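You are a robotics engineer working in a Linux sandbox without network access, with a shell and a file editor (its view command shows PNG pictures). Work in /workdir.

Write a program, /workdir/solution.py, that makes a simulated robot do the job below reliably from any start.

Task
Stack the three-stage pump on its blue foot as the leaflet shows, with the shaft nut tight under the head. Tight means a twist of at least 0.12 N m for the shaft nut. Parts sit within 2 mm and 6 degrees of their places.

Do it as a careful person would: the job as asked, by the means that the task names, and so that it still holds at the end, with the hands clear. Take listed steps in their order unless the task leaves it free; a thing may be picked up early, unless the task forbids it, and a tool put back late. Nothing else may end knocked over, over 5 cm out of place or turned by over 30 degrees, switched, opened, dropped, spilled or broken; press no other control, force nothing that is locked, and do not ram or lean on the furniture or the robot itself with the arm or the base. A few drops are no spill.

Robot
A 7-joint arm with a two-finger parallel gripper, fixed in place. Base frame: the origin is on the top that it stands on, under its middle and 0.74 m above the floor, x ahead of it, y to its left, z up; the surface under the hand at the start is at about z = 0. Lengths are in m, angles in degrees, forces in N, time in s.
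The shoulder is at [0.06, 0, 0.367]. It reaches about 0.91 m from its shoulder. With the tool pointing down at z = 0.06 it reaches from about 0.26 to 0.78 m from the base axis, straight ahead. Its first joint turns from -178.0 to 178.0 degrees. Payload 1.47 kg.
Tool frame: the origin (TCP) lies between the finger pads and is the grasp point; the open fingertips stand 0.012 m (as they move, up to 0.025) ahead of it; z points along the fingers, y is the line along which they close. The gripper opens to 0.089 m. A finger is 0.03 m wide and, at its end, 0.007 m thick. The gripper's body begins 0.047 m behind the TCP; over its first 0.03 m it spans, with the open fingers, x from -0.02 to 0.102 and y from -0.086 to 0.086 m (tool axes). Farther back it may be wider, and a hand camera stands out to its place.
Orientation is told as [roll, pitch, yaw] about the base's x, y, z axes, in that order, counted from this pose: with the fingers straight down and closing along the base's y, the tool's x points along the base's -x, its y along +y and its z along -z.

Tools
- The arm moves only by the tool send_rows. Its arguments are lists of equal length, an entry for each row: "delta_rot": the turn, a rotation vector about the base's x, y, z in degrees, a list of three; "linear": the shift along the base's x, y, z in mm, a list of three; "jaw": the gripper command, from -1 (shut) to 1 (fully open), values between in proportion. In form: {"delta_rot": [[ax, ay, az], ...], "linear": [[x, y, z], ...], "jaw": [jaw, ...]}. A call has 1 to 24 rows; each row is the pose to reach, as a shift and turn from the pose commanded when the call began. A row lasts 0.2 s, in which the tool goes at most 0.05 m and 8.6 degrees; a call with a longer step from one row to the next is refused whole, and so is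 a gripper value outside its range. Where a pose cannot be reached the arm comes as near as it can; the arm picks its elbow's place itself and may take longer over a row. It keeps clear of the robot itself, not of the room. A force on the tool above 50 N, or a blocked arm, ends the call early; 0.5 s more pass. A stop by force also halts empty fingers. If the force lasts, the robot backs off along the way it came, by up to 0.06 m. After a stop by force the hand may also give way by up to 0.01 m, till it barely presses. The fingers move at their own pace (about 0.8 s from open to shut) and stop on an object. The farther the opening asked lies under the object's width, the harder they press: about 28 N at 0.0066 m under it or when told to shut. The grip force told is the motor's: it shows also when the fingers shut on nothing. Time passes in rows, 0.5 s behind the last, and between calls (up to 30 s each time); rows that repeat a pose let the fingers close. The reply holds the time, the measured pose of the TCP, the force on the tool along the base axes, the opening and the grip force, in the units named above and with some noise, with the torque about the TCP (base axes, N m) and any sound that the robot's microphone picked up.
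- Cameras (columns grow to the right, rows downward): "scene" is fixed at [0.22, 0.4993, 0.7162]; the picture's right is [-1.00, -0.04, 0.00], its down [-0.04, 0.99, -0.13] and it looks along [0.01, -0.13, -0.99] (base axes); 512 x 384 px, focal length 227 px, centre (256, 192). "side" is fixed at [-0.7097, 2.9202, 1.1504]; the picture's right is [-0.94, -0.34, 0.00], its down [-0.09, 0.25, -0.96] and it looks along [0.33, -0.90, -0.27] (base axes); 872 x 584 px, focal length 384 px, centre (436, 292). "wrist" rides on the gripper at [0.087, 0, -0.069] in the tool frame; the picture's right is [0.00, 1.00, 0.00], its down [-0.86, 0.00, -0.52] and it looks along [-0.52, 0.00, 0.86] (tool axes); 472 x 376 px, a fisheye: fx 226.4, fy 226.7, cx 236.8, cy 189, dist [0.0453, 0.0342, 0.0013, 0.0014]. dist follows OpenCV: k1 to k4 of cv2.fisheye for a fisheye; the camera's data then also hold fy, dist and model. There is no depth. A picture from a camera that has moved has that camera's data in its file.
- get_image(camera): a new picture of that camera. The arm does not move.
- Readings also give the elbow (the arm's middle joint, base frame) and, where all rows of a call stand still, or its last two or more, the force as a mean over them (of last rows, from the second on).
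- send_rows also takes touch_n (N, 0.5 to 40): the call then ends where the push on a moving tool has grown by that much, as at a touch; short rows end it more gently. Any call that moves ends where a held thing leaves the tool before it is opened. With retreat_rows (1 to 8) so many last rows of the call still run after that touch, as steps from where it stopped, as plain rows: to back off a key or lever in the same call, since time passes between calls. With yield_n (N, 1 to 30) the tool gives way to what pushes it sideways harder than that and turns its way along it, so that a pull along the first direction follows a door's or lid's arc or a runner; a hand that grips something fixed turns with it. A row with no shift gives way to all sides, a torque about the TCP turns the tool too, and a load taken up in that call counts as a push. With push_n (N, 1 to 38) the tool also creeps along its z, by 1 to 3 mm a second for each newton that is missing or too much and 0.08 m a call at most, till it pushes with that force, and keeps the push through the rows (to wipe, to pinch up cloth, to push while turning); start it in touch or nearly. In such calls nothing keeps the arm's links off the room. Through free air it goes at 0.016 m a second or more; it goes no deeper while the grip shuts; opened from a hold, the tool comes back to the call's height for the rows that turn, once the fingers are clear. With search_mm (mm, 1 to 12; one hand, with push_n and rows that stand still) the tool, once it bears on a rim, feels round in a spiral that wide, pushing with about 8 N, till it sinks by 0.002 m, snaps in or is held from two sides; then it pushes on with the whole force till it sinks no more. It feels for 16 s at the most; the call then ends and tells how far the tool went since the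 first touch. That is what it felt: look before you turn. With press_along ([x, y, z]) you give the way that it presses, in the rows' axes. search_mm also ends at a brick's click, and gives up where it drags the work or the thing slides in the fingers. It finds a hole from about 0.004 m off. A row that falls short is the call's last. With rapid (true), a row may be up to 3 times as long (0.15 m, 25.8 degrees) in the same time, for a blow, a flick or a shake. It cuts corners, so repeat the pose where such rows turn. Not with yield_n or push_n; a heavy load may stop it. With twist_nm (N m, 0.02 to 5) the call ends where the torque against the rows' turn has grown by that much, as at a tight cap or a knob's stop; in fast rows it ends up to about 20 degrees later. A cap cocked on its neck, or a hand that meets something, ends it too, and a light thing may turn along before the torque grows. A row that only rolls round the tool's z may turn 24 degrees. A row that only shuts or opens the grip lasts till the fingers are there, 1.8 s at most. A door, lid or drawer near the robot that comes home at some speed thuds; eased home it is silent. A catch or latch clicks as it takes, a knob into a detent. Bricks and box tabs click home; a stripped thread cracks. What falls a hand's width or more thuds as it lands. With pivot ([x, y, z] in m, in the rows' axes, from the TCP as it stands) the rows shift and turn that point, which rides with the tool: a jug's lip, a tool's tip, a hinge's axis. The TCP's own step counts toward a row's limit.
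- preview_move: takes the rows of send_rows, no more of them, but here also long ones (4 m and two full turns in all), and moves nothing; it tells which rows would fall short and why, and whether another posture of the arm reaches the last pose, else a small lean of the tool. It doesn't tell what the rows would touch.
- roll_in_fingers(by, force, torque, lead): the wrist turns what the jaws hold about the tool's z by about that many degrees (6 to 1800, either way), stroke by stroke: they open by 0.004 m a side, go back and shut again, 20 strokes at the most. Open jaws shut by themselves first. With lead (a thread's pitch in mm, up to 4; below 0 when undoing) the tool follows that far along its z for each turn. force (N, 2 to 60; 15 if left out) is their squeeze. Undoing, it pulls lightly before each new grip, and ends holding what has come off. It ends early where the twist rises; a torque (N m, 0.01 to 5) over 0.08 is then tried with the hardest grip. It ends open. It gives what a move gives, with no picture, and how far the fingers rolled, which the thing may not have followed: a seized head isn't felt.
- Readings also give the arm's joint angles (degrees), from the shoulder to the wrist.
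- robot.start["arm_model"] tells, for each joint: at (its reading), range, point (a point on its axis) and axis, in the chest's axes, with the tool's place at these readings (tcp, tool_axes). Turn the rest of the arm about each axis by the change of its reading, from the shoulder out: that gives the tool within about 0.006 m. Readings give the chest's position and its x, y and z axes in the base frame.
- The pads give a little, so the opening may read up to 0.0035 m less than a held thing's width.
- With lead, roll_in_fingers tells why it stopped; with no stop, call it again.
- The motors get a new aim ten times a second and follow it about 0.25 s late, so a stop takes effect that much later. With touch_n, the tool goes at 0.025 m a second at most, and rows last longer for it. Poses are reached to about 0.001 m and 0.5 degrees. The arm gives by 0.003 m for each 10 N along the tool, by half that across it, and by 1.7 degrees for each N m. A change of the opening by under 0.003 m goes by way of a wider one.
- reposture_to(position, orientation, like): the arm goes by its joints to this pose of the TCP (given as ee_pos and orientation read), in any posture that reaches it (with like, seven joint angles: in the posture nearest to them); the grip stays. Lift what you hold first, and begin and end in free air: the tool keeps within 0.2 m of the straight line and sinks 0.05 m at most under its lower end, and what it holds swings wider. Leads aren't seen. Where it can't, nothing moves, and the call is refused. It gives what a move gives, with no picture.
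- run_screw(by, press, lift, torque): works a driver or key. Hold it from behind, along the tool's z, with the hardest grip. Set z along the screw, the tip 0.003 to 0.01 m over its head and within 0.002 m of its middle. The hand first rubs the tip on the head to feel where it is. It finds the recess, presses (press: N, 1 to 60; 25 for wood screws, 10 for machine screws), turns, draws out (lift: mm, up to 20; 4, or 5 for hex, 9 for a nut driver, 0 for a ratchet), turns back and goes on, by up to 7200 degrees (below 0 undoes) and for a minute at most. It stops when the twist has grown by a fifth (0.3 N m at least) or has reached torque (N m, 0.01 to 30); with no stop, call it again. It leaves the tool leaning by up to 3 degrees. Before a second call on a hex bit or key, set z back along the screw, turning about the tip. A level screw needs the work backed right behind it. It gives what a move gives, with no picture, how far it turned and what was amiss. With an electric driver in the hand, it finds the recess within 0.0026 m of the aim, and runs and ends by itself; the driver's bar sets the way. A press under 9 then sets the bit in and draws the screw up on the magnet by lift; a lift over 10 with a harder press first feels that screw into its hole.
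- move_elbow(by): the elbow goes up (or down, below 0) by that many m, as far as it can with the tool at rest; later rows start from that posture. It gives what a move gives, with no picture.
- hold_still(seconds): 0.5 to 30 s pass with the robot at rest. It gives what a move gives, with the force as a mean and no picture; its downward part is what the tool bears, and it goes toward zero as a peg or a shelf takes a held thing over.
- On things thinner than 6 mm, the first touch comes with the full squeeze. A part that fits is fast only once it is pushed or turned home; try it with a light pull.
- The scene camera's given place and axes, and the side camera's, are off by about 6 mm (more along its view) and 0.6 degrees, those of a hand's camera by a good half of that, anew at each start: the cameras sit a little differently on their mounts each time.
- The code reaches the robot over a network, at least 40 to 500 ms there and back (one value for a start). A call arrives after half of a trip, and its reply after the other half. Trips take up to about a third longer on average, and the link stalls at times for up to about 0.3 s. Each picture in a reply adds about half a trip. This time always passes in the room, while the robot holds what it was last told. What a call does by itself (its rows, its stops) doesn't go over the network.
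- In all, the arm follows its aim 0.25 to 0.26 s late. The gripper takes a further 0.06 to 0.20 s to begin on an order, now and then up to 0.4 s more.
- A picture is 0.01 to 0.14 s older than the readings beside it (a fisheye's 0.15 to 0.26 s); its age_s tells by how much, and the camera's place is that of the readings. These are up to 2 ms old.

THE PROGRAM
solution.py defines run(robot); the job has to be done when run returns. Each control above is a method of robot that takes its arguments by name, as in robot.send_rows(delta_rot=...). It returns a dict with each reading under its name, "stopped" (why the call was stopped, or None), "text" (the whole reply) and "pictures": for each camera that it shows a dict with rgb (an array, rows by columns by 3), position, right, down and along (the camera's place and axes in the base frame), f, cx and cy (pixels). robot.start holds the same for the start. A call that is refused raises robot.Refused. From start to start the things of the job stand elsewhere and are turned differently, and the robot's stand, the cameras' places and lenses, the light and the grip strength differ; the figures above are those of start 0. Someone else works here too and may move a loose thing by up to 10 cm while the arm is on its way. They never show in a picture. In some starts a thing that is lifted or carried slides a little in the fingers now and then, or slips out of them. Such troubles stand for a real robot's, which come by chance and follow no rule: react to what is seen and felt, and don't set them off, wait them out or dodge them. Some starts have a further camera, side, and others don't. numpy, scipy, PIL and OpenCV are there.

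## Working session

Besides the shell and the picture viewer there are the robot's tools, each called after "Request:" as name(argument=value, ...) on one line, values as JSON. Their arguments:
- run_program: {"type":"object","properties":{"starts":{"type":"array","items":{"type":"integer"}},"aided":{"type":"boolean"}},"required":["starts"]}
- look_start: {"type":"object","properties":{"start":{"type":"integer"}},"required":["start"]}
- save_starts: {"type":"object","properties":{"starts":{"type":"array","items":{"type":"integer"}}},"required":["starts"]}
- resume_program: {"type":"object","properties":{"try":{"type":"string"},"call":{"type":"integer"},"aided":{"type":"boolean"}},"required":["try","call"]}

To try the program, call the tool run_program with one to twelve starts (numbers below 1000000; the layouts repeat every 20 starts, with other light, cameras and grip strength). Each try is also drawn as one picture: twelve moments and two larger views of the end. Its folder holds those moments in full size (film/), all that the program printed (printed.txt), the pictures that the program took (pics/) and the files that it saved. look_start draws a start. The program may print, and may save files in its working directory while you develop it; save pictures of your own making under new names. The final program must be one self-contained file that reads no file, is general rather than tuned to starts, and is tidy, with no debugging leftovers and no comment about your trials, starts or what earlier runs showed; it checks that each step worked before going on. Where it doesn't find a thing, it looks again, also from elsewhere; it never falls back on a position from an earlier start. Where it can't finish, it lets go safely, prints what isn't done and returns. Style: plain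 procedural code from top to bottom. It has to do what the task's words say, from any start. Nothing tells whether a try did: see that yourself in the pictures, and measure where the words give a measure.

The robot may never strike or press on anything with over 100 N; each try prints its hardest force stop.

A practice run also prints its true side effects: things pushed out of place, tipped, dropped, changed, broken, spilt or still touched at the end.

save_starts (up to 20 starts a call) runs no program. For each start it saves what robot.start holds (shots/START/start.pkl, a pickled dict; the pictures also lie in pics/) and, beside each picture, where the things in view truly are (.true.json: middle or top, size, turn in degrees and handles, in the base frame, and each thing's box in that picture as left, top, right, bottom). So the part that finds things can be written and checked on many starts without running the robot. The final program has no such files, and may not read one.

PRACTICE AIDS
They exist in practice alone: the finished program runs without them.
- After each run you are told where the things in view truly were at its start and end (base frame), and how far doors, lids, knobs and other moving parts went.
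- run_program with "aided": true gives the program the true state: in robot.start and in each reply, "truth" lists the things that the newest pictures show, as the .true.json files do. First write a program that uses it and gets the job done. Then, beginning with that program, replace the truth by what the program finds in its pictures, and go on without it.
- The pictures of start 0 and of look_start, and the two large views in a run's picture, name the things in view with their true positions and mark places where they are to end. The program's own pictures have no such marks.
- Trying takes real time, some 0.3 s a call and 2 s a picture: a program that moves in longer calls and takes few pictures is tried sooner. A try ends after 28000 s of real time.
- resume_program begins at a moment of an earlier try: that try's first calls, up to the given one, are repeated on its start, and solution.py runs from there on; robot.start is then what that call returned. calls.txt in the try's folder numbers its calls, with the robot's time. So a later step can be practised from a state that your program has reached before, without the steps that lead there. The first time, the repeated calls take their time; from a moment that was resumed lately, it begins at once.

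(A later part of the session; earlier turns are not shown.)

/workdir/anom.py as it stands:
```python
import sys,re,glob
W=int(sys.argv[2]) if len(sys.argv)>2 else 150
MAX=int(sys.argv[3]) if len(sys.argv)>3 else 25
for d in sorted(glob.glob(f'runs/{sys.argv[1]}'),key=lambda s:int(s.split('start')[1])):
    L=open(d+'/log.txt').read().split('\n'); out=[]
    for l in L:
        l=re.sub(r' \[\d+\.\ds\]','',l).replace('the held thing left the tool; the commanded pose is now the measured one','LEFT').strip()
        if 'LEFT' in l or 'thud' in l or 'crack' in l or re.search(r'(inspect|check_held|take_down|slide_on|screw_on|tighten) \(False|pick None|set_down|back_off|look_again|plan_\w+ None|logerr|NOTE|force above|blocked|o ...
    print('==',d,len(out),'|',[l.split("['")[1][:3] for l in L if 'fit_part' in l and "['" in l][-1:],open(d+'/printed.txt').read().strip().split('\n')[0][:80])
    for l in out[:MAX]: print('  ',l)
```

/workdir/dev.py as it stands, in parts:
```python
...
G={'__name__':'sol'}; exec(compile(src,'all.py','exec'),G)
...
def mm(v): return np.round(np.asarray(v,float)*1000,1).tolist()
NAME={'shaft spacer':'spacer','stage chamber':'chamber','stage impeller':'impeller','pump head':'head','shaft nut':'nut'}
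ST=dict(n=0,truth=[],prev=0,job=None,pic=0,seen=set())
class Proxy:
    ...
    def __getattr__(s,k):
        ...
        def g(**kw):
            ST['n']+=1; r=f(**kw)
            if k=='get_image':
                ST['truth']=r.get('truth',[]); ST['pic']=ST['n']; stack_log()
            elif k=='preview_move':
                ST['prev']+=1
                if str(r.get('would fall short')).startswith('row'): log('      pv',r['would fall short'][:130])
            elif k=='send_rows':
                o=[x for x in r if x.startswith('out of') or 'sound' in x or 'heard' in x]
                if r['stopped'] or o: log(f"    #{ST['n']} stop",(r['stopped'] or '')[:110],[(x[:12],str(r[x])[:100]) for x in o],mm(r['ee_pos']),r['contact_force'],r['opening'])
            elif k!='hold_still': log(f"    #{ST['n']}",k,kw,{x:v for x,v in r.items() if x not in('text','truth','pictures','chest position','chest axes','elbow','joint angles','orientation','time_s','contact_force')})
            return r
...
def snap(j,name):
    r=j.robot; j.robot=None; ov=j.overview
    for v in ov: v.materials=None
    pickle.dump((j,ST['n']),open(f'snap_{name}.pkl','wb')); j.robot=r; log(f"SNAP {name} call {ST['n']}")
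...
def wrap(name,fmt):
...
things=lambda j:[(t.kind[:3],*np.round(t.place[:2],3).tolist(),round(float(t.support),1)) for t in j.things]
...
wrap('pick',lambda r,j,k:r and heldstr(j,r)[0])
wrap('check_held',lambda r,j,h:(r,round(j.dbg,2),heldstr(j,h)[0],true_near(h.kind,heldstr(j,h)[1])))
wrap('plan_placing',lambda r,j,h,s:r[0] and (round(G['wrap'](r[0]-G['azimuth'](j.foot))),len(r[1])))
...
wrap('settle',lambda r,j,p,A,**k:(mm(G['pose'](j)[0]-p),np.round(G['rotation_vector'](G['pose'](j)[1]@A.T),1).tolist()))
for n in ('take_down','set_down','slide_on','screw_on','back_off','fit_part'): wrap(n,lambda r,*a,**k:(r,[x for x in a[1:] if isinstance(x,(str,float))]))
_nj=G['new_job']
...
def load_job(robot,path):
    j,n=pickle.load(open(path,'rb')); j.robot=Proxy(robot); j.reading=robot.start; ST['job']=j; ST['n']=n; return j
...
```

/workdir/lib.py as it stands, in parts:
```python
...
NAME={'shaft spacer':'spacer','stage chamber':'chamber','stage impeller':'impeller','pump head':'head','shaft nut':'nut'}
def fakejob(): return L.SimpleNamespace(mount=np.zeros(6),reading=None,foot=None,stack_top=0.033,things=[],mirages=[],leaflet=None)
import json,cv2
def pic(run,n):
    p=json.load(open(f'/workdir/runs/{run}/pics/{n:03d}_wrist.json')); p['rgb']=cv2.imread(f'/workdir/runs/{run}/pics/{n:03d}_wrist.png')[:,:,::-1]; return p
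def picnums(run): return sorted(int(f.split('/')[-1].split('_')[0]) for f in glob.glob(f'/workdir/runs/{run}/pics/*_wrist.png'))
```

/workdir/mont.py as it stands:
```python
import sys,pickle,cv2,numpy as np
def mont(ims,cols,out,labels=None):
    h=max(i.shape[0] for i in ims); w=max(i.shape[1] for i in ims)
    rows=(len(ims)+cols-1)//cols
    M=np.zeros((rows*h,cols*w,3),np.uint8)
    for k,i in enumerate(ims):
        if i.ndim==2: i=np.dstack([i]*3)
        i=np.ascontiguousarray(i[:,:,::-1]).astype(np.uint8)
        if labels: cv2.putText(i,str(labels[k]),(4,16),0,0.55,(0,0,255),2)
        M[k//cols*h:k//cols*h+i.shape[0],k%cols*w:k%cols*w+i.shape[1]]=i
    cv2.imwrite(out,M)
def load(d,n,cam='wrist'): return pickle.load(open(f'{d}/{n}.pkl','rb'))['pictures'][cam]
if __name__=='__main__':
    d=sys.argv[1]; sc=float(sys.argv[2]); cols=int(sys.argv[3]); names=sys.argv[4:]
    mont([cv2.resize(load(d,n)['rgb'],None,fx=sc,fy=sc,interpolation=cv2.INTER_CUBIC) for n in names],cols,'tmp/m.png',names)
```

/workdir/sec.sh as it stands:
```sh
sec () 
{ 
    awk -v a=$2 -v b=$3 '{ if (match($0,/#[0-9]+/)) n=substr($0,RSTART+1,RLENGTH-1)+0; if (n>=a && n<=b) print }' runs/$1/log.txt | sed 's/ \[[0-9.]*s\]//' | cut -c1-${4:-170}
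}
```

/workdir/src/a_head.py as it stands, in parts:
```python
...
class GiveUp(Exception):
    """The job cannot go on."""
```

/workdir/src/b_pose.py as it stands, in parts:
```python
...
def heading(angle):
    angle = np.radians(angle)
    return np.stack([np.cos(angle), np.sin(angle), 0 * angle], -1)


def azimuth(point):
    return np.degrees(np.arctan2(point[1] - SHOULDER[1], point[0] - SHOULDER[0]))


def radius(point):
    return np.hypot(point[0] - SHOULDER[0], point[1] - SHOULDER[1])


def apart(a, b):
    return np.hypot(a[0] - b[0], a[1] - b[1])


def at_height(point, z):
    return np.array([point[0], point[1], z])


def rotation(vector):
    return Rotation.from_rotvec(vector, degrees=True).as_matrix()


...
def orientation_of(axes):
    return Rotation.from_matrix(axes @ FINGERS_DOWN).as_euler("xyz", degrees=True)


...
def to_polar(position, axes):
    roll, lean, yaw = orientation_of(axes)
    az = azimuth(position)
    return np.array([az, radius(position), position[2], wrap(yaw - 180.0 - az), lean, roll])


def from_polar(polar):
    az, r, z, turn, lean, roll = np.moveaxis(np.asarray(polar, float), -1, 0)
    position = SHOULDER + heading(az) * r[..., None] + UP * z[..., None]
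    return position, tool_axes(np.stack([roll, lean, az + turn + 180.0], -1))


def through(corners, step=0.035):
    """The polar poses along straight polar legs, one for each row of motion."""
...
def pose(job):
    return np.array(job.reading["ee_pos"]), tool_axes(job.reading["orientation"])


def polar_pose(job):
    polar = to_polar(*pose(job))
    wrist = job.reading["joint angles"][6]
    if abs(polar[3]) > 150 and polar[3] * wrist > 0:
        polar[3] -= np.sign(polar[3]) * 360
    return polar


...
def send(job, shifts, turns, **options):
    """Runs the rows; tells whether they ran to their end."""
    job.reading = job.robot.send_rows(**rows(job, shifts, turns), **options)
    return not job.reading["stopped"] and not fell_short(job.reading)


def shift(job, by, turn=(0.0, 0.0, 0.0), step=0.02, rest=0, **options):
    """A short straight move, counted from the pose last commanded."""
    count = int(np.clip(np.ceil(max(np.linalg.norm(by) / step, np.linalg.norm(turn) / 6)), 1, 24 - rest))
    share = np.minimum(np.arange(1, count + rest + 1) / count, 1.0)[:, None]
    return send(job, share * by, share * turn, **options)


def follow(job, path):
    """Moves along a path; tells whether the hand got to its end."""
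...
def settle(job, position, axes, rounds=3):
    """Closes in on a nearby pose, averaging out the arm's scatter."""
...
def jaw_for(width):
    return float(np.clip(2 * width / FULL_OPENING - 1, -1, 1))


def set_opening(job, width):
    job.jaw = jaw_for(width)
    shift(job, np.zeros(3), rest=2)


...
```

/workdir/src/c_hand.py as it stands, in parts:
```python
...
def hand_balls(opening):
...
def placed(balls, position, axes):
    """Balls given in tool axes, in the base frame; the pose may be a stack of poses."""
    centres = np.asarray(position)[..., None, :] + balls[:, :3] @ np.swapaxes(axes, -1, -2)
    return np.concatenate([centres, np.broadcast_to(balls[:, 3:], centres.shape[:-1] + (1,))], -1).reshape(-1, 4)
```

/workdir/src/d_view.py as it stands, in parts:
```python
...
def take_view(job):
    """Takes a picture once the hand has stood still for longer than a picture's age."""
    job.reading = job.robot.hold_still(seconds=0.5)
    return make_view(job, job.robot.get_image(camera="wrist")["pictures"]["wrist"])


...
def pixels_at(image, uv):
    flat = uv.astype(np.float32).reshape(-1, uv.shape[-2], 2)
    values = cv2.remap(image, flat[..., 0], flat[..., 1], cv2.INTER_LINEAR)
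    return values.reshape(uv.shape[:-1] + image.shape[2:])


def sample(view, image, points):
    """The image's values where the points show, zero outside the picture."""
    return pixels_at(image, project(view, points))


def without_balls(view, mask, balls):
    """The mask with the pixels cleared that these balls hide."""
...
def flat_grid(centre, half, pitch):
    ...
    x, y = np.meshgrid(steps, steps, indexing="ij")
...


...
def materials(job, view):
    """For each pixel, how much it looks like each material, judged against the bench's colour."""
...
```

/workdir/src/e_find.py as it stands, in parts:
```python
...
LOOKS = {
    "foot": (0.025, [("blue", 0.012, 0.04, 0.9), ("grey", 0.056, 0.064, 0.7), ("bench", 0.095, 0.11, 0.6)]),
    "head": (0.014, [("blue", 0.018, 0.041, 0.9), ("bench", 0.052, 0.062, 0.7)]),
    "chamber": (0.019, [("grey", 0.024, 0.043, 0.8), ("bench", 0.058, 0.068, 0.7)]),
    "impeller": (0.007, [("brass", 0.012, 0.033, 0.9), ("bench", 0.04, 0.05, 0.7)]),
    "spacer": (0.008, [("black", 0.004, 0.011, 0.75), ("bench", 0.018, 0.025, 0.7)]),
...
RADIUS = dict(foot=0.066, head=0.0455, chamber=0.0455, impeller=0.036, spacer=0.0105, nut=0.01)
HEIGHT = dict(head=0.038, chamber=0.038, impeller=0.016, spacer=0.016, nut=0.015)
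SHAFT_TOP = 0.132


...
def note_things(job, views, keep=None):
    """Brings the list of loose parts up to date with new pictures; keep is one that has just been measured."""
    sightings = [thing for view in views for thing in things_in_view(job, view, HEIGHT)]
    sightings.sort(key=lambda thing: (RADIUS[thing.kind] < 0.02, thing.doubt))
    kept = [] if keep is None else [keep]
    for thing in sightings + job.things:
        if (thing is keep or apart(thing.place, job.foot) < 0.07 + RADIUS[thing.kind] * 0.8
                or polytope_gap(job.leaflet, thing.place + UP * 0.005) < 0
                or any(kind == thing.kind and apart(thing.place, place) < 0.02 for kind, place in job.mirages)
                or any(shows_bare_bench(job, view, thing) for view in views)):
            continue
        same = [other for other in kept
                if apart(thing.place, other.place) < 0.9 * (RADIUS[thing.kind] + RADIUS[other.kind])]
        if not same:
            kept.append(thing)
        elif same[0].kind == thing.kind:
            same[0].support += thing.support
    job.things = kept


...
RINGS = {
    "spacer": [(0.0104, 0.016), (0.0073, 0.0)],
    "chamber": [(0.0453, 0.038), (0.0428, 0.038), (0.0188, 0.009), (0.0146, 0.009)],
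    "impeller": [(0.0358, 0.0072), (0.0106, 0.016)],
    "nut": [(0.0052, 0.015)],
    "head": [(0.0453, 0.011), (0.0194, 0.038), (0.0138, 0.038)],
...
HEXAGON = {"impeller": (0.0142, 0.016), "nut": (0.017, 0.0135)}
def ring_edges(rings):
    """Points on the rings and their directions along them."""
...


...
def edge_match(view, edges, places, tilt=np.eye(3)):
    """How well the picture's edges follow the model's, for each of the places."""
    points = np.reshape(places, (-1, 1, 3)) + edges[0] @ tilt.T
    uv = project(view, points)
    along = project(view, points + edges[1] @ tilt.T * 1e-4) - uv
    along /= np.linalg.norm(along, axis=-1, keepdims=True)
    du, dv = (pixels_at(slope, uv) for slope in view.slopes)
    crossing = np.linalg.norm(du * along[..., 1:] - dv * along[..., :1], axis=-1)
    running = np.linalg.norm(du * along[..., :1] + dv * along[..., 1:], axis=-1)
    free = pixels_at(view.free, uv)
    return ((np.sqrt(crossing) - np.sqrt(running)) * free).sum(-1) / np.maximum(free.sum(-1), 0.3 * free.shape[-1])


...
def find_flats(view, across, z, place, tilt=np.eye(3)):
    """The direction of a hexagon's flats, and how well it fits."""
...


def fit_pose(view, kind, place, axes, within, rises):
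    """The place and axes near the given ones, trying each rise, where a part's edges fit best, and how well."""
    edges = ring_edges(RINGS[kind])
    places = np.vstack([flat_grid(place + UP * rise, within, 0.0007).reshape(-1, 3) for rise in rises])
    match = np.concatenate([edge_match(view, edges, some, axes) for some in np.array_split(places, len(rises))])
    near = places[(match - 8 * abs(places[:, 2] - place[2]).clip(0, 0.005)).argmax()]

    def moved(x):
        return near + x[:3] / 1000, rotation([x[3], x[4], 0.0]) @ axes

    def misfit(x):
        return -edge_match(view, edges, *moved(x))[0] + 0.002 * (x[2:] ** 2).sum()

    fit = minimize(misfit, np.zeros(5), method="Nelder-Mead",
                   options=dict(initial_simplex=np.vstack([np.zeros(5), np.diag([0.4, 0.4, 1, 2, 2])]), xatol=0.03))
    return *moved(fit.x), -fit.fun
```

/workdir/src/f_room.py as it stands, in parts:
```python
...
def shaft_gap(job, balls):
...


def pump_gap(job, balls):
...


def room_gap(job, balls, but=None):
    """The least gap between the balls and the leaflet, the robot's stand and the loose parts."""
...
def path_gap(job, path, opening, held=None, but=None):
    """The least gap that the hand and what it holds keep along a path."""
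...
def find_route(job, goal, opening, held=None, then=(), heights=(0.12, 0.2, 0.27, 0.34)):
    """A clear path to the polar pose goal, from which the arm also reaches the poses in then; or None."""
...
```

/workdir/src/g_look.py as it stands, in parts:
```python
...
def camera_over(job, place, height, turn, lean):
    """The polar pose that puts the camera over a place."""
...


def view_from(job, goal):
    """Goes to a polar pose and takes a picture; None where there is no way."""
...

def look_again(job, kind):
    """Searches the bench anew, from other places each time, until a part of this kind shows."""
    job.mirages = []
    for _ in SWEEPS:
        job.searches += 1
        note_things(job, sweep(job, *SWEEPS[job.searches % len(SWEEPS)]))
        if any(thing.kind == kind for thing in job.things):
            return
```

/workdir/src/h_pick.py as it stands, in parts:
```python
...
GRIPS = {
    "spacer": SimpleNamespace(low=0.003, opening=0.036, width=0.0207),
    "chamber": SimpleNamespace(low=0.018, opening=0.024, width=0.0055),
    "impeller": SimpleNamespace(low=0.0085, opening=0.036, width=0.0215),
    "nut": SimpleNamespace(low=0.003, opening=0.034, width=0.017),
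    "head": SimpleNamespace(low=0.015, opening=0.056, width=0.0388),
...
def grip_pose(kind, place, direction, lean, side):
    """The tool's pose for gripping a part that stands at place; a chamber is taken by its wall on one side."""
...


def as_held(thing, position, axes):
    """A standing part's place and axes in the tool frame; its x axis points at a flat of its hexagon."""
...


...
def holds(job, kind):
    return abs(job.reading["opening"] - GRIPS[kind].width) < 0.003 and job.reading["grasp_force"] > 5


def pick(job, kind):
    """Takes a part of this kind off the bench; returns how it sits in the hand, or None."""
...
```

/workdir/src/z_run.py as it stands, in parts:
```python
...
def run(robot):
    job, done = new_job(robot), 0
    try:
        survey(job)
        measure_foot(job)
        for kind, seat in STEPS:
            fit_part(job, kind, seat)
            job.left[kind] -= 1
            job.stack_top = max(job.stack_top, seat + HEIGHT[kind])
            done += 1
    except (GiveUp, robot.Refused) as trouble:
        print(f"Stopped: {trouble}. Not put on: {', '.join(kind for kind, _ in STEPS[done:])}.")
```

```bash
cd /workdir && . ./sec.sh; sec 016_start4 466 486 175 | grep -v -e settle -e plan_; echo; sec 016_start5 308 345 175 | grep -e pick -e inspect -e LEFT;  sec 016_start6 174 215 175 | grep -e pick -e inspect -e LEFT -e STACK; cat > tmp/a.py <<'E'
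import sys; sys.path.insert(0,'/workdir')
from lib import *
from mont import mont
def near(run,call):
    # picture index for the last get_image at or before this call
    k=sum(1 for l in open(f'runs/{run}/calls.txt') if 'get_image' in l and int(l.split()[0])<=call)
    return picnums(run)[k]
ims=[]
for run,c in (('016_start4',478),('016_start2',352),('016_start4',76),('016_start0',168),('016_start3',138),('016_start3',129),('016_start0',113),('016_start2',390)):
    p=pic(run,near(run,c)); ims.append(cv2.resize(p['rgb'][90:310,117:357],None,fx=1.25,fy=1.25,interpolation=cv2.INTER_CUBIC))
mont(ims,4,'tmp/m.png')
E
sed -n '/^def near/,/return/p' tmp/a.py >> lib.py; python3 tmp/a.py
```

```text
#466 t721 inspect (True, [477.8, 204.3], (49.4), 'TRUE [477.0, 204.0, 8.0] yaw 169.0 tilt 0', [-32.2, 49.4, 57.6, 123.9, -64.5, 45.2, 50.4])
#473 t730 pick off [-0.6, 0.0, 27.9] centre [476.6, 203.9, 56.4] tiltvec [0.3, -0.3] flats 49.9 w 0.017
#477 t733 check_held (True, (0.56), 'off [4.0, -1.2, 23.0] centre [437.2, 336.5, 159.7] tiltvec [1.8, -1.3] flats 11.4 w 0.017', 'TRUE [434.0, 332.0, 155.0] yaw -169.0 tilt 0'
    #482 row 3: TOUCHo [] [432.5, 327.5, 160.1] [0.1, 0.3, 1.6] 0.017
#482 t738 lower (False, 'for', 125.0, [0.3, 0.0, 137.1])
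    #483 roll_in_fingers {'by': 1800, 'lead': 1.5, 'torque': 0.2} {'stopped': 'the grip shut on nothing', 'ee_pos': [0.4323, 0.3272, 0.1566], 'mean force': [-0.04, -0.13, 0.03
#485 t761 screw_on (True, [0.119, (41.384422306643565)])
#485 t761 fit_part (None, ['nut', 0.119])

#174 t356 pick off [-24.5, 42.8, 40.5] centre [381.5, -223.4, 68.2] tiltvec [0.3, 0.2] flats 59.5 w 0.0066
#215 t426 inspect (True, [266.1, 128.4], None, 'TRUE [269.0, 126.0, 19.0] yaw 120.0 tilt 0', [82.1, -50.0, -120.8, 167.6, -171.1, 10.7, 71.4])
#215 t426 pick None
```

View /workdir/tmp/m.png

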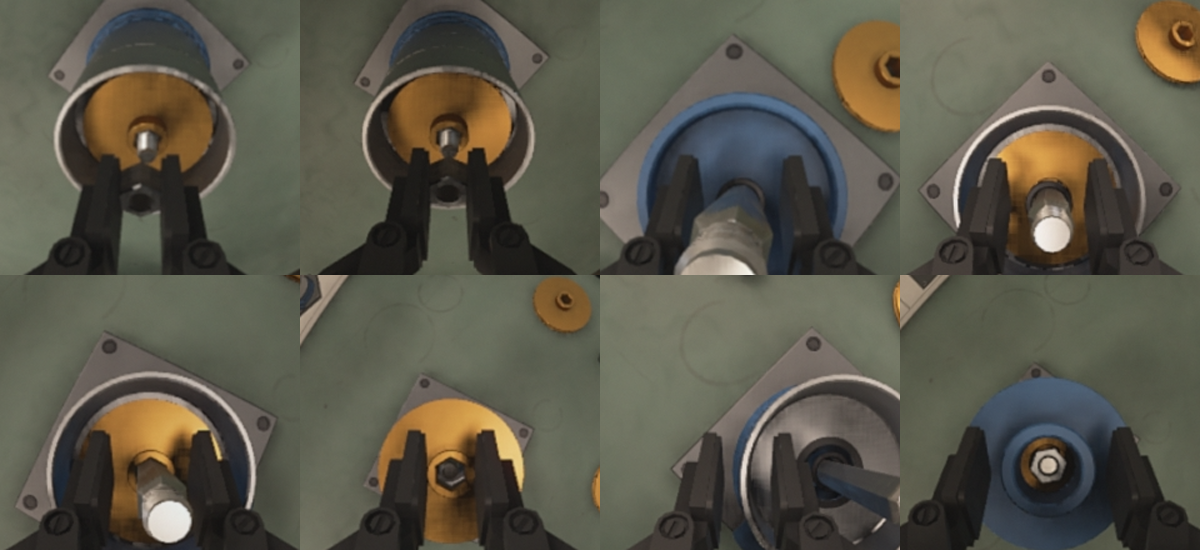

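```bash
cd /workdir && cat > dev_extra.py <<'E'
globals().update({k:G[k] for k in 'pick plan_placing follow check_held settle carrying_pose at_height lower held_pose shift send UP take_view heading let_go pose through polar_pose from_polar orientation_of set_opening'.split()})
def RUN(robot):
    j=load_job(robot,'/workdir/runs/016_start2/snap_9.pkl')
    def sh(t):
        r=j.reading; log('EXP',t,r['orientation'],'M',r['moment'],r['opening'],r['grasp_force'],r['joint angles'][6],(r['stopped'] or '')[:150],[(k,v) for k,v in r.items() if 'heard' in k or 'mean' in k and 'force' not in k])
    def nut():
        take_view(j); log('EXP nut',[(t['centre'],t['yaw']) for t in ST['truth'] if t['name']=='shaft nut'])
    j.jaw=G['jaw_for'](0.0264); sh('start'); nut()
    set_opening(j,0.0); sh('shut'); nut()
    s=-1
    for tq in (0.15,0.25,0.4,0.6):
        shift(j,np.zeros(3),rest=2); sh('rest')
        S=np.zeros((24,3)); T=np.outer(np.arange(1,25)*0.7*s,UP)
        send(j,S,T,twist_nm=tq); sh(f'twist {tq}')
        nut(); sh('held')
E
```

```text
(no output)
```

Request:
resume_program(try="016_start2", call=357, aided=true)

```text
start 2: the program ran to its end; ended at 742 s after 21 calls; force stops 0; side effects: sp nut is still touched; picture: runs/018_start2/film.png
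truly, at the start (base frame, m): shaft spacer middle [0.466, 0.015, 0.008], turned 20.0 degrees; stage chamber middle [0.49, 0.115, 0.019], turned -42.0 degrees; stage impeller middle [0.42, -0.275, 0.008], turned -76.0 degrees; shaft spacer middle [0.419, 0.048, 0.008], turned 122.0 degrees; stage chamber middle [0.417, 0.238, 0.019], turned 31.0 degrees; stage impeller middle [0.65, 0.009, 0.008], turned 1.0 degrees; shaft spacer middle [0.609, 0.091, 0.008], turned 30.0 degrees; stage chamber middle [0.284, -0.115, 0.019], turned 161.0 degrees; stage impeller middle [0.715, -0.102, 0.008], turned -149.0 degrees; pump head middle [0.6, -0.427, 0.019], turned 94.0 degrees; shaft nut middle [0.546, -0.261, 0.008], turned -98.0 degrees
truly, at the end (base frame, m): stage chamber middle [0.541, -0.074, 0.047], turned -68.0 degrees; stage impeller middle [0.541, -0.074, 0.111], turned -52.0 degrees; stage chamber middle [0.541, -0.073, 0.079], turned -12.0 degrees; stage chamber middle [0.541, -0.074, 0.111], turned -162.0 degrees; pump head middle [0.6, -0.427, 0.019], turned 94.0 degrees; shaft nut middle [0.541, -0.074, 0.126], turned -130.0 degrees; leaflet middle [0.728, 0.177, 0.133], turned -47.0 degrees
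calls 353 previews 0
```

```bash
cd /workdir && grep EXP runs/018*/log.txt | cut -c1-230
```

```text
EXP start [-0.3, -1.2, -148.1] M [-0.01, -0.01, -0.04] 0.0261 0.1 99.3 the twist at the wrist rose to the torque asked for []
EXP nut [([0.541, -0.074, 0.126], -118.0)]
EXP shut [-0.3, -1.2, -148.1] M [-0.04, 0.05, -0.01] 0.0168 28.3 99.3  []
EXP nut [([0.541, -0.074, 0.126], -118.0)]
EXP rest [-0.3, -1.2, -148.1] M [-0.06, 0.05, 0.06] 0.0168 27.9 99.3  []
EXP twist 0.15 [-0.3, -1.2, -148.6] M [-0.11, -0.05, 0.02] 0.0168 28.1 99.8 stopped in row 3: the torque grew by the amount asked; the commanded pose is now the measured one []
EXP nut [([0.541, -0.074, 0.126], -118.0)]
EXP held [-0.2, -1.2, -148.5] M [-0.12, -0.05, -0.04] 0.0168 28.2 99.7  []
EXP rest [-0.2, -1.2, -148.5] M [0.04, 0.09, -0.02] 0.0168 27.9 99.7  []
EXP twist 0.25 [-0.2, -1.2, -153.6] M [-0.23, 0.0, 0.1] 0.0172 27.1 104.3 stopped in row 9: the torque grew by the amount asked; the commanded pose is now the measured one []
EXP nut [([0.541, -0.074, 0.126], -123.0)]
EXP held [-0.1, -1.2, -153.5] M [-0.04, 0.02, 0.06] 0.0172 27.7 104.3  []
EXP rest [-0.2, -1.2, -153.5] M [-0.02, -0.02, 0.05] 0.0172 27.8 104.2  []
EXP twist 0.4 [-0.2, -1.1, -156.4] M [-0.11, -0.01, 0.11] 0.0172 27.9 106.9 stopped in row 6: the torque grew by the amount asked; the commanded pose is now the measured one []
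EXP nut [([0.541, -0.074, 0.126], -125.0)]
EXP held [-0.2, -1.1, -156.3] M [-0.24, -0.04, 0.19] 0.0172 28.2 106.7  []
EXP rest [-0.1, -1.1, -156.2] M [0.08, 0.07, 0.03] 0.0172 28.2 106.8  []
EXP twist 0.6 [-0.1, -1.1, -172.7] M [-0.03, 0.0, 0.3] 0.0188 27.5 122.0  []
EXP nut [([0.541, -0.074, 0.126], -130.0)]
EXP held [-0.1, -1.1, -172.9] M [-0.12, 0.0, 0.23] 0.0188 27.6 122.1  []
```

```bash
cd /workdir && cat > dev_extra.py <<'E'
globals().update({k:G[k] for k in 'pick plan_placing follow check_held settle carrying_pose at_height lower held_pose shift send UP take_view heading let_go pose through polar_pose from_polar orientation_of set_opening'.split()})
def RUN(robot):
    j=load_job(robot,'/workdir/runs/016_start2/snap_9.pkl'); log('EXP flats',j.shaft_flats%60)
    def sh(t):
        M=[]
        for _ in range(4): j.reading=j.robot.hold_still(seconds=0.5); M.append(j.reading['moment'][2])
        take_view(j); r=j.reading
        log('EXP',t,r['orientation'][2],'M',M,r['opening'],[(t['name'][6:9],t['yaw']) for t in ST['truth'] if t['name'] in('shaft nut','stage impeller') and t['centre'][2]>0.1])
    j.jaw=G['jaw_for'](0.0264); sh('start')
    set_opening(j,0.0); sh('shut')
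    for k in range(8): shift(j,np.zeros(3),UP*-2.0); sh('cw')
    for k in range(9): shift(j,np.zeros(3),UP*3.0); sh('ccw')
E
```

```text
(no output)
```

Request:
resume_program(try="016_start2", call=357, aided=true)

```text
start 2: the program ran to its end; ended at 852 s after 132 calls; force stops 0; side effects: sp nut is still touched; picture: runs/019_start2/film.png
truly, at the start (base frame, m): shaft spacer middle [0.466, 0.015, 0.008], turned 20.0 degrees; stage chamber middle [0.49, 0.115, 0.019], turned -42.0 degrees; stage impeller middle [0.42, -0.275, 0.008], turned -76.0 degrees; shaft spacer middle [0.419, 0.048, 0.008], turned 122.0 degrees; stage chamber middle [0.417, 0.238, 0.019], turned 31.0 degrees; stage impeller middle [0.65, 0.009, 0.008], turned 1.0 degrees; shaft spacer middle [0.609, 0.091, 0.008], turned 30.0 degrees; stage chamber middle [0.284, -0.115, 0.019], turned 161.0 degrees; stage impeller middle [0.715, -0.102, 0.008], turned -149.0 degrees; pump head middle [0.6, -0.427, 0.019], turned 94.0 degrees; shaft nut middle [0.546, -0.261, 0.008], turned -98.0 degrees
truly, at the end (base frame, m): stage chamber middle [0.541, -0.074, 0.047], turned -68.0 degrees; stage impeller middle [0.541, -0.074, 0.111], turned -45.0 degrees; stage chamber middle [0.541, -0.073, 0.079], turned -12.0 degrees; stage chamber middle [0.541, -0.074, 0.111], turned -162.0 degrees; pump head middle [0.6, -0.427, 0.019], turned 94.0 degrees; shaft nut middle [0.541, -0.074, 0.126], turned -107.0 degrees; leaflet middle [0.728, 0.177, 0.133], turned -47.0 degrees
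calls 464 previews 0
```

```bash
cd /workdir && grep EXP runs/019*/log.txt | cut -c5-130
```

```text
flats 15.153544822791616
start -148.1 M [0.01, -0.01, -0.04, 0.0] 0.0261 [('imp', -46.0), ('nut', -118.0)]
shut -148.1 M [0.07, -0.05, -0.05, 0.0] 0.0169 [('imp', -45.0), ('nut', -118.0)]
cw -150.2 M [0.02, -0.03, 0.05, 0.11] 0.0169 [('imp', -46.0), ('nut', -120.0)]
cw -152.2 M [0.14, 0.2, 0.0, 0.01] 0.0163 [('imp', -47.0), ('nut', -122.0)]
cw -153.8 M [0.16, 0.2, 0.2, 0.13] 0.0167 [('imp', -48.0), ('nut', -124.0)]
cw -155.7 M [0.0, 0.02, 0.19, 0.13] 0.0171 [('imp', -49.0), ('nut', -125.0)]
cw -157.7 M [0.16, 0.24, 0.24, 0.09] 0.0171 [('imp', -50.0), ('nut', -127.0)]
cw -159.9 M [0.09, 0.07, 0.1, 0.06] 0.0171 [('imp', -50.0), ('nut', -129.0)]
cw -161.6 M [0.34, 0.18, 0.11, 0.04] 0.0171 [('imp', -51.0), ('nut', -130.0)]
cw -163.6 M [0.26, 0.24, 0.27, 0.15] 0.0173 [('imp', -52.0), ('nut', -131.0)]
ccw -160.9 M [-0.03, -0.07, -0.1, -0.07] 0.0172 [('imp', -51.0), ('nut', -131.0)]
ccw -158.2 M [0.0, -0.14, 0.0, 0.04] 0.0172 [('imp', -50.0), ('nut', -129.0)]
ccw -155.2 M [-0.1, 0.02, -0.02, -0.06] 0.0172 [('imp', -49.0), ('nut', -126.0)]
ccw -152.0 M [0.05, 0.02, 0.04, -0.09] 0.0172 [('imp', -48.0), ('nut', -122.0)]
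ccw -149.2 M [0.01, 0.03, 0.03, 0.02] 0.0169 [('imp', -47.0), ('nut', -120.0)]
ccw -146.0 M [0.02, -0.09, 0.09, 0.0] 0.0169 [('imp', -46.0), ('nut', -116.0)]
ccw -143.0 M [0.07, 0.08, -0.01, 0.0] 0.0169 [('imp', -46.0), ('nut', -113.0)]
ccw -140.2 M [0.01, 0.03, 0.1, 0.07] 0.0169 [('imp', -45.0), ('nut', -110.0)]
ccw -137.2 M [-0.02, 0.01, 0.01, 0.03] 0.0169 [('imp', -45.0), ('nut', -107.0)]
```

```bash
cd /workdir && cat > src/i_put.py <<'E'
# ---------------------------------------------------------------- carrying a part

def held_pose(job, held):
    """The middle of the held part's underside, and its axes, in the base frame."""
    position, axes = pose(job)
    return position + axes @ held.offset, axes @ held.axes


def held_height(job, held):
    return held_pose(job, held)[0][2]


def carrying_pose(held, place, direction):
    """The tool's pose, fingers towards direction, that holds the part upright with its underside at place."""
    up = held.axes[:, 2]
    across = np.array([0.0, 1.0, 0.0]) - up * up[1]
    across /= np.linalg.norm(across)
    axes = np.array([heading(direction - 90), UP, np.cross(heading(direction - 90), UP)]).T @ np.array(
        [across, up, np.cross(across, up)])
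    return place - axes @ held.offset, axes


def flats_off(job, held, direction):
    """How far the held part has to turn for its hexagon to match the shaft's."""
    flat = carrying_pose(held, np.zeros(3), direction)[1] @ held.axes[:, 0]
    return wrap(job.shaft_flats - bearing(flat), 60)


def check_held(job, held):
    """Measures how the part sits in the fingers now; tells whether it was recognised there."""
    view = take_view(job)
    place, axes, match = fit_pose(view, held.kind, *held_pose(job, held), 0.005, np.arange(-0.009, 0.005, 0.0015))
    job.dbg = match
    if match < 0.25 or not holds(job, held.kind):
        return False
    if held.kind == "impeller":
        turn, match = find_flats(view, *HEXAGON[held.kind], place, axes)
        job.dbg = (job.dbg, match, turn)
        axes = axes @ rotation(UP * turn * (match > 0.3))
    position, tool = pose(job)
    held.offset, held.axes = tool.T @ (place - position), tool.T @ axes
    return True


def low_route(job, held, direction, over, then):
    """A path that keeps the part just above the bench until it is beside the pump; or None."""
    away, width = held_pose(job, held)[0] - job.foot, GRIPS[held.kind].width
    distance = 0.095 + RADIUS[held.kind]
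    if away[2] > 0.08 or np.hypot(*away[:2]) < distance + 0.02:
        return None
    for swerve in (0, -45, 45):
        beside = job.foot + heading(bearing(away) + swerve) * distance
        low, high = (to_polar(*carrying_pose(held, at_height(beside, z), direction)) for z in (0.055, CARRY_OVER))
        rest = through([low, high, over])
        if path_gap(job, np.vstack([low, rest]), width, held) > 0.008:
            path = find_route(job, low, width, held, then=[high, over, *then], heights=(low[2],))
            if path is not None:
                return np.vstack([path, rest])
    return None


def plan_placing(job, held, seat):
    """A direction for the fingers in which the part goes down the shaft, and the path to above it."""
    az, now = azimuth(job.foot), polar_pose(job)[3]
    turns = np.arange(-120, 121, 15.0)
    if held.kind == "impeller":
        turns = wrap(flats_off(job, held, az) + 60 * np.arange(6))
    width = GRIPS[held.kind].width
    for turn in sorted(turns, key=lambda turn: abs(turn) + 0.3 * abs(turn - now)):
        over, down = (to_polar(*carrying_pose(held, at_height(job.foot, z), az + turn)) for z in (CARRY_OVER, seat))
        hand = placed(hand_balls(width + 0.014), *from_polar(through([over, down], step=0.01)))
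        behind_fingers = hand[hand[:, 3] > 0.01]
        if room_gap(job, hand) < 0.006 or (seat < 0.1 and shaft_gap(job, behind_fingers) < 0.003):
            continue
        spare = np.eye(6)[3] * (12 if held.kind == "impeller" else 4)
        then = [over + spare, over - spare, over, down, over]
        path = low_route(job, held, az + turn, over, then)
        if path is None:
            path = find_route(job, over, width, held, then, heights=(over[2], over[2] + 0.05, 0.3, 0.38))
        if path is not None:
            return az + turn, path
    return None, None


def lower(job, held, height, step, force):
    """Lowers the held part to height; tells whether it got there without bearing on anything."""
    return shift(job, UP * (height - held_height(job, held)), step=step, rest=1, touch_n=force)


def let_go(job, held, clear_height):
    """Opens the fingers and rises until their tips are over clear_height."""
    set_opening(job, GRIPS[held.kind].opening - 0.002)
    rise = max(clear_height + 0.032 - pose(job)[0][2], 0.03)
    shift(job, UP * rise, step=0.008, touch_n=15)


def set_down(job, held):
    """Stands the held part on a free, easily reached spot of the bench."""
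    here, now = pose(job)[0], polar_pose(job)
    spots = [SHOULDER + heading(az) * r for az in np.arange(-80, 111, 6) for r in (0.44, 0.5, 0.56)]
    for spot in sorted(spots, key=lambda spot: apart(spot, here))[:60]:
        ball = np.array([[*spot[:2], 0.02, RADIUS[held.kind]]])
        disc = flat_grid(spot, 0.07, 0.02).reshape(-1, 3)
        bench = np.max([sample(view, materials(job, view)["bench"] * view.free, disc) for view in job.overview], 0)
        if room_gap(job, ball) < 0.05 or pump_gap(job, ball) < 0.08 or bench.mean() < 0.8:
            continue
        for turn in (np.clip(now[3], -45, 45), 0, 60, -60):
            over, down = (to_polar(*carrying_pose(held, at_height(spot, z), azimuth(spot) + turn)) for z in (0.05, 0.0))
            if path_gap(job, np.array([over, down]), GRIPS[held.kind].opening, held) < 0.008:
                continue
            path = find_route(job, over, GRIPS[held.kind].width, held, then=[down], heights=(over[2], 0.2, 0.3))
            if path is None:
                continue
            if follow(job, path):
                lower(job, held, -0.006, 0.003, 5)
            if holds(job, held.kind):
                let_go(job, held, 0.055)
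                job.target = SimpleNamespace(kind=held.kind, place=spot, flats=None, support=9.0, doubt=0.004)
                job.things.append(job.target)
                return True
            return False
    raise GiveUp(f"there is no free spot for the {held.kind}")


# ---------------------------------------------------------------- putting a part on

def turn_held(job, held, angle):
    """Turns the held part about its own axis."""
    shift(job, np.zeros(3), UP * angle, pivot=(held_pose(job, held)[0] - pose(job)[0]).tolist())


def wriggle(job, held):
    """Moves the held part in small circles round the shaft under a light push, so that it finds its way down."""
    place, angles = held_pose(job, held)[0], 45.0 * np.arange(24)
    size = np.interp(np.arange(24), [0, 2, 14, 22], [0.4, 1, 1, 0])[:, None]
    reach = 0.002 if held.kind in SPIGOTED else 0.0012
    twist = 8.0 * (held.kind == "impeller") * np.sin(np.radians(angles[:, None] * 2 / 3))
    send(job, at_height(job.foot - place, 0.0) + size * reach * heading(angles), size * twist * UP,
         push_n=4, press_along=[0, 0, -1], pivot=(place - pose(job)[0]).tolist())


def slide_on(job, held, seat, direction):
    """Takes a spacer, chamber, impeller or the head down the shaft; tells whether it rests at its seat."""
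    spigoted = held.kind in SPIGOTED
    settle(job, *carrying_pose(held, at_height(job.foot, SHAFT_TOP + 0.006), direction))
    for height, step in [(0.108, 0.002)] * (not spigoted) + [(seat + 0.009, 0.004)]:
        for _ in range(3):
            if held_height(job, held) < height + 0.002 or lower(job, held, height, step, 7):
                break
            if not holds(job, held.kind):
                return False
            wriggle(job, held)
        else:
            return False
    if spigoted:
        settle(job, *carrying_pose(held, at_height(job.foot, seat + 0.009), direction))
    lower(job, held, seat - 0.003, 0.0012, 4)
    if not holds(job, held.kind):
        return False
    if not spigoted:
        return held_height(job, held) < seat + 0.007
    wriggle(job, held)
    if check_held(job, held):
        position, axes = pose(job)
        settle(job, position + at_height(job.foot - held_pose(job, held)[0], 0.0), axes, rounds=2)
    place, axes = held_pose(job, held)
    return holds(job, held.kind) and place[2] < seat + 0.0025 and slope(axes) < 3.5


def tighten(job):
    """Turns the seated nut on with the hardest grip; tells whether it bears well over the twist asked for."""
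    set_opening(job, 0.0)
    twists = []
    for angle in (9.0, 3.0, 3.0, 3.0, 3.0):
        shift(job, np.zeros(3), -UP * angle)
        twists.append(np.mean([job.robot.hold_still(seconds=0.5)["moment"][2] for _ in range(4)]))
        if len(twists) > 1 and max(twists) > TIGHT + 0.06:
            break
    job.dbg = twists
    return max(twists) > TIGHT + 0.02


def screw_down(job, held, seat):
    """Runs the nut down the thread from where it sits on the shaft; tells whether it ends tight."""
    for _ in range(7):
        if held_height(job, held) < seat - 0.005:
            break
        job.reading = job.robot.roll_in_fingers(by=720, lead=THREAD_PITCH, torque=0.2)
        if "twist" in (job.reading["stopped"] or ""):
            if tighten(job):
                return True
        elif job.reading["stopped"]:
            break
    return False


def put_on(job, held, seat):
    """Puts the held part on the shaft and lets go of it there; tells whether that felt right."""
    kind = held.kind
    for _ in range(4):
        if not holds(job, kind):
            break
        place = held_pose(job, held)[0]
        if apart(place, job.foot) < 0.02 and place[2] < CARRY_OVER - 0.004:
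            shift(job, UP * (CARRY_OVER - place[2]), step=0.006, touch_n=20)
            continue
        direction, path = plan_placing(job, held, seat)
        if path is None or not follow(job, path):
            break
        if kind == "nut":
            settle(job, *carrying_pose(held, at_height(job.foot, SHAFT_TOP + 0.007), direction), rounds=4)
            lower(job, held, SHAFT_TOP - 0.008, 0.0012, 4)
            return holds(job, kind) and screw_down(job, held, seat)
        if not check_held(job, held):
            break
        off = flats_off(job, held, direction) if kind == "impeller" else 0.0
        if abs(off) < 10 and slide_on(job, held, seat, direction + off):
            if kind == "impeller" and job.left[kind] == 1:
                turn_held(job, held, 5.0)  # within its play, against the way in which the nut drags it
            set_opening(job, GRIPS[kind].opening - 0.002)
            return True
    return False


def find_on_shaft(job, kind, seat):
    """Looks at the pump from aside; returns the place and axes of a part of this kind on top of it, or None."""
    now = polar_pose(job)[3]
    for turn in (np.clip(now, -30, 30), 0, 45, -45, 90, -90):
        spot = job.foot - heading(azimuth(job.foot) + turn) * 0.07
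        view = view_from(job, camera_over(job, spot, 0.29, turn + azimuth(job.foot) - azimuth(spot), 40))
        if view is not None:
            return seen_on_shaft(job, view, kind, seat)
    raise GiveUp("there is no way to look at the pump")


def is_seated(job, kind, seat, place, axes):
    if kind in SPIGOTED:
        return apart(place, job.foot) < 0.002 and place[2] < seat + 0.0018 and slope(axes) < 3
    return place[2] < seat + 0.003


def regrip(job, kind, place):
    """Grips a part that is on the shaft but not seated; returns how it sits in the hand, or None."""
    thing = SimpleNamespace(kind=kind, place=place, flats=None)
    held = as_held(thing, *grip_pose(kind, place, 0.0, 0 if kind == "nut" else 40, kind == "chamber"))
    direction, path = plan_placing(job, held, place[2])
    job.jaw = jaw_for(GRIPS[kind].opening - 0.002)
    if path is None or not follow(job, path):
        return None
    settle(job, *carrying_pose(held, at_height(place, CARRY_OVER), direction))
    if lower(job, held, place[2], 0.004, 6) or held_height(job, held) < place[2] + 0.005:
        set_opening(job, 0.0)
    return held


def fit_part(job, kind, seat):
    """Gets one part onto its seat, taking it up again from wherever it ends until it is seen there."""
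    on_shaft = None
    for _ in range(16):
        straighten(job)
        held = pick(job, kind) if on_shaft is None else regrip(job, kind, on_shaft[0])
        if held is None:
            continue
        if kind != "nut":
            felt_right = put_on(job, held, seat)
        elif on_shaft is not None:
            felt_right = holds(job, kind) and screw_down(job, held, seat)
        else:
            felt_right = slope(-held.axes) < 4 and put_on(job, held, seat)
        on_shaft = None
        place = held_pose(job, held)[0]
        over_pump = apart(place, job.foot) < 0.02 and place[2] < SHAFT_TOP
        if holds(job, kind) and not over_pump and set_down(job, held):
            continue
        place = held_pose(job, held)[0]
        let_go(job, held, CARRY_OVER if apart(place, job.foot) < 0.1 else 0.06)
        if apart(place, job.foot) < 0.1:
            on_shaft = find_on_shaft(job, kind, seat)
        if on_shaft is None:
            look_near(job, kind, place)
        elif is_seated(job, kind, seat, *on_shaft) and (felt_right or kind != "nut"):
            return
    raise GiveUp(f"the {kind} could not be put on")


E
python3 - <<'E'
def sub(f,a,b,n=1):
    s=open(f).read(); assert a in s,(f,a); open(f,'w').write(s.replace(a,b) if n==0 else s.replace(a,b,n))
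sub('src/b_pose.py','''def azimuth(point):
    return np.degrees(np.arctan2(point[1] - SHOULDER[1], point[0] - SHOULDER[0]))
''','''def bearing(vector):
    return np.degrees(np.arctan2(vector[1], vector[0]))


def azimuth(point):
    return bearing(point - SHOULDER)


def slope(axes):
    """The angle between the z axis and straight up."""
    return np.degrees(np.arccos(np.clip(axes[2, 2], -1, 1)))
''')
sub('src/b_pose.py','return np.hypot(point[0] - SHOULDER[0], point[1] - SHOULDER[1])','return apart(point, SHOULDER)')
sub('src/e_find.py','SHAFT_TOP = 0.132\n','''SPIGOTED = ("chamber", "head")
SHAFT_TOP = 0.132
CARRY_OVER = SHAFT_TOP + 0.014
THREAD_PITCH = 1.5
TIGHT = 0.12
''')
sub('src/e_find.py','''    job.things = kept
''','''    kept.sort(key=lambda thing: -thing.support)
    job.things = [thing for n, thing in enumerate(kept) if thing is keep or thing.support > 3
                  or sum(other.kind == thing.kind for other in kept[:n]) < job.left[thing.kind]]
''')
sub('src/e_find.py','for slope in view.slopes','for picture in view.slopes'); sub('src/e_find.py','pixels_at(slope, uv)','pixels_at(picture, uv)')
sub('src/e_find.py','''    edges = ring_edges(RINGS[kind])
    places = np.vstack''','''    edges = ring_edges(RINGS[kind])
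    places = np.vstack''')
s=open('src/e_find.py').read()
s+='''def seen_on_shaft(job, view, kind, seat):
    """The place and axes of a part of this kind that the shaft runs through, on top of what is seated; or None."""
    lowest = SHAFT_TOP if kind == "nut" else seat + HEIGHT[kind] + 0.004
    shaft = np.array([[*job.foot[:2], z, 0.0068] for z in np.arange(lowest, SHAFT_TOP - 0.002, 0.002)])
    view = SimpleNamespace(**{**vars(view), "free": without_balls(view, view.free, shaft)})
    within = 0.005 if kind in SPIGOTED else 0.0007
    highest = seat + 0.012 if kind in SPIGOTED else SHAFT_TOP
    place, axes, match = fit_pose(view, kind, at_height(job.foot, seat), np.eye(3), within,
                                  np.arange(0.0, highest - seat, 0.0015))
    z, ((material, inner, outer, _), *_) = LOOKS[kind]
    band = place + UP * z + heading(np.arange(0, 360, 10)) * (0.25 * inner + 0.75 * outer)
    free = sample(view, view.free, band)
    share = (sample(view, materials(job, view)[material], band) * free).sum() / max(free.sum(), 6)
    job.dbg = (match, share, place, slope(axes))
    return (place, axes) if match > 0.25 and share > 0.4 else None


'''
open('src/e_find.py','w').write(s)
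sub('src/e_find.py','"nut": [(0.0052, 0.015)]','"nut": [(0.0052, 0.015)]')
sub('src/g_look.py','''def look_again(job, kind):''','''def look_near(job, kind, place):
    """Looks for a part that has left the hand near a place."""
    job.mirages, views = [], []
    for turn, lean, height in ((0, 40, 0.3), (0, 20, 0.4), (40, 30, 0.33), (-40, 30, 0.33), (0, 0, 0.36)):
        view = view_from(job, camera_over(job, place, height, turn, lean))
        if view is None:
            continue
        views.append(view)
        note_things(job, [view])
        if sum(thing.kind == kind and thing.support > 0.8 for thing in job.things) >= job.left[kind] or len(views) == 3:
            return


def straighten(job):
    """Where the arm has wound itself up, takes it back to the elbow-up posture high over the bench."""
    joints = job.reading["joint angles"]
    if abs(joints[2]) < 35 and abs(joints[4]) < 90:
        return
    for az in (np.clip(polar_pose(job)[0], -40, 60), 10.0):
        path = find_route(job, np.array([az, 0.45, 0.42, 0.0, 20.0, 0.0]), job.reading["opening"])
        if path is None or not follow(job, path):
            continue
        position, axes = from_polar([az, 0.45, 0.42, 0.0, 0.0, 0.0])
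        try:
            job.reading = job.robot.reposture_to(position=position.tolist(), orientation=orientation_of(axes).tolist(),
                                                 like=[float(az), -5, 0, 110, 0, 75, 0])
            return
        except job.robot.Refused:
            continue


def look_again(job, kind):''')
sub('src/h_pick.py','''    return abs(job.reading["opening"] - GRIPS[kind].width) < 0.003 and job.reading["grasp_force"] > 5''',
'''    return job.jaw == -1 and abs(job.reading["opening"] - GRIPS[kind].width) < 0.003 and job.reading["grasp_force"] > 5''')
sub('src/z_run.py','''            done += 1
''','''            done += 1
        shift(job, UP * 0.08)
''')
sub('dev.py',"(r,round(j.dbg,2),","(r,np.round(j.dbg,2).tolist(),")
sub('dev.py',"for n in ('take_down','set_down','slide_on','screw_on',","""wrap('tighten',lambda r,j:(r,np.round(j.dbg,2).tolist()))
wrap('look_near',lambda r,j,k,p:[t for t in things(j) if t[0]==k[:3]]+[(t['centre'],t['tilt']) for t in ST['truth'] if NAME.get(t['name'])==k])
wrap('seen_on_shaft',lambda r,j,v,k,s:(r is not None,k,r is not None and bool(G['is_seated'](j,k,s,*r)),np.round(j.dbg[:2],2).tolist(),mm(j.dbg[2]-j.foot-[0,0,s]),round(j.dbg[3],1),[(mm(t['centre']-j.foot-[0,0,s+G['HEIGHT'][k]/2]),t['tilt'],t['yaw']) for t in ST['truth'] if NAME.get(t['name'])==k and np.linalg.norm(t['centre'][:2]-j.foot[:2])<0.07 and t['centre'][2]>s]))
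wrap('low_route',lambda r,*a:r is not None)
_pg=G['plan_grip']
def pg(j,k):
    r=_pg(j,k)
    if r[0] is None and not ST.get('pg'): ST['pg']=1; snap(j,'noplan')
    return r
G['plan_grip']=pg
for n in ('regrip','put_on','screw_down','set_down','slide_on',""")
sub('dev.py',"(r,[x for x in a[1:] if isinstance(x,(str,float))]))","(bool(r),[x if isinstance(x,str) else round(x,3) for x in a[1:] if isinstance(x,(str,float))]))")
sub('dev.py',"'orientation','time_s','contact_force')","'orientation','time_s','contact_force','mean force','moment','grasp_force')")
sub('anom.py',"(inspect|check_held|take_down|slide_on|screw_on|tighten) \\(False|pick None|","(inspect|check_held|put_on|slide_on|screw_down|tighten) \\(False|seen_on_shaft \\((False|True, .\\w+., False)|regrip|look_near|")
sub('lib.py',"mirages=[],leaflet=None)","mirages=[],leaflet=None,left=dict(head=1,nut=1,chamber=3,impeller=3,spacer=3))")
open('dev_extra.py','w').write("SNAP=[9]\n")
E
python3 -c "import lib"; python3 -m pyflakes --version 2>&1 | head -1
```

```text
python3.13: No module named pyflakes
```

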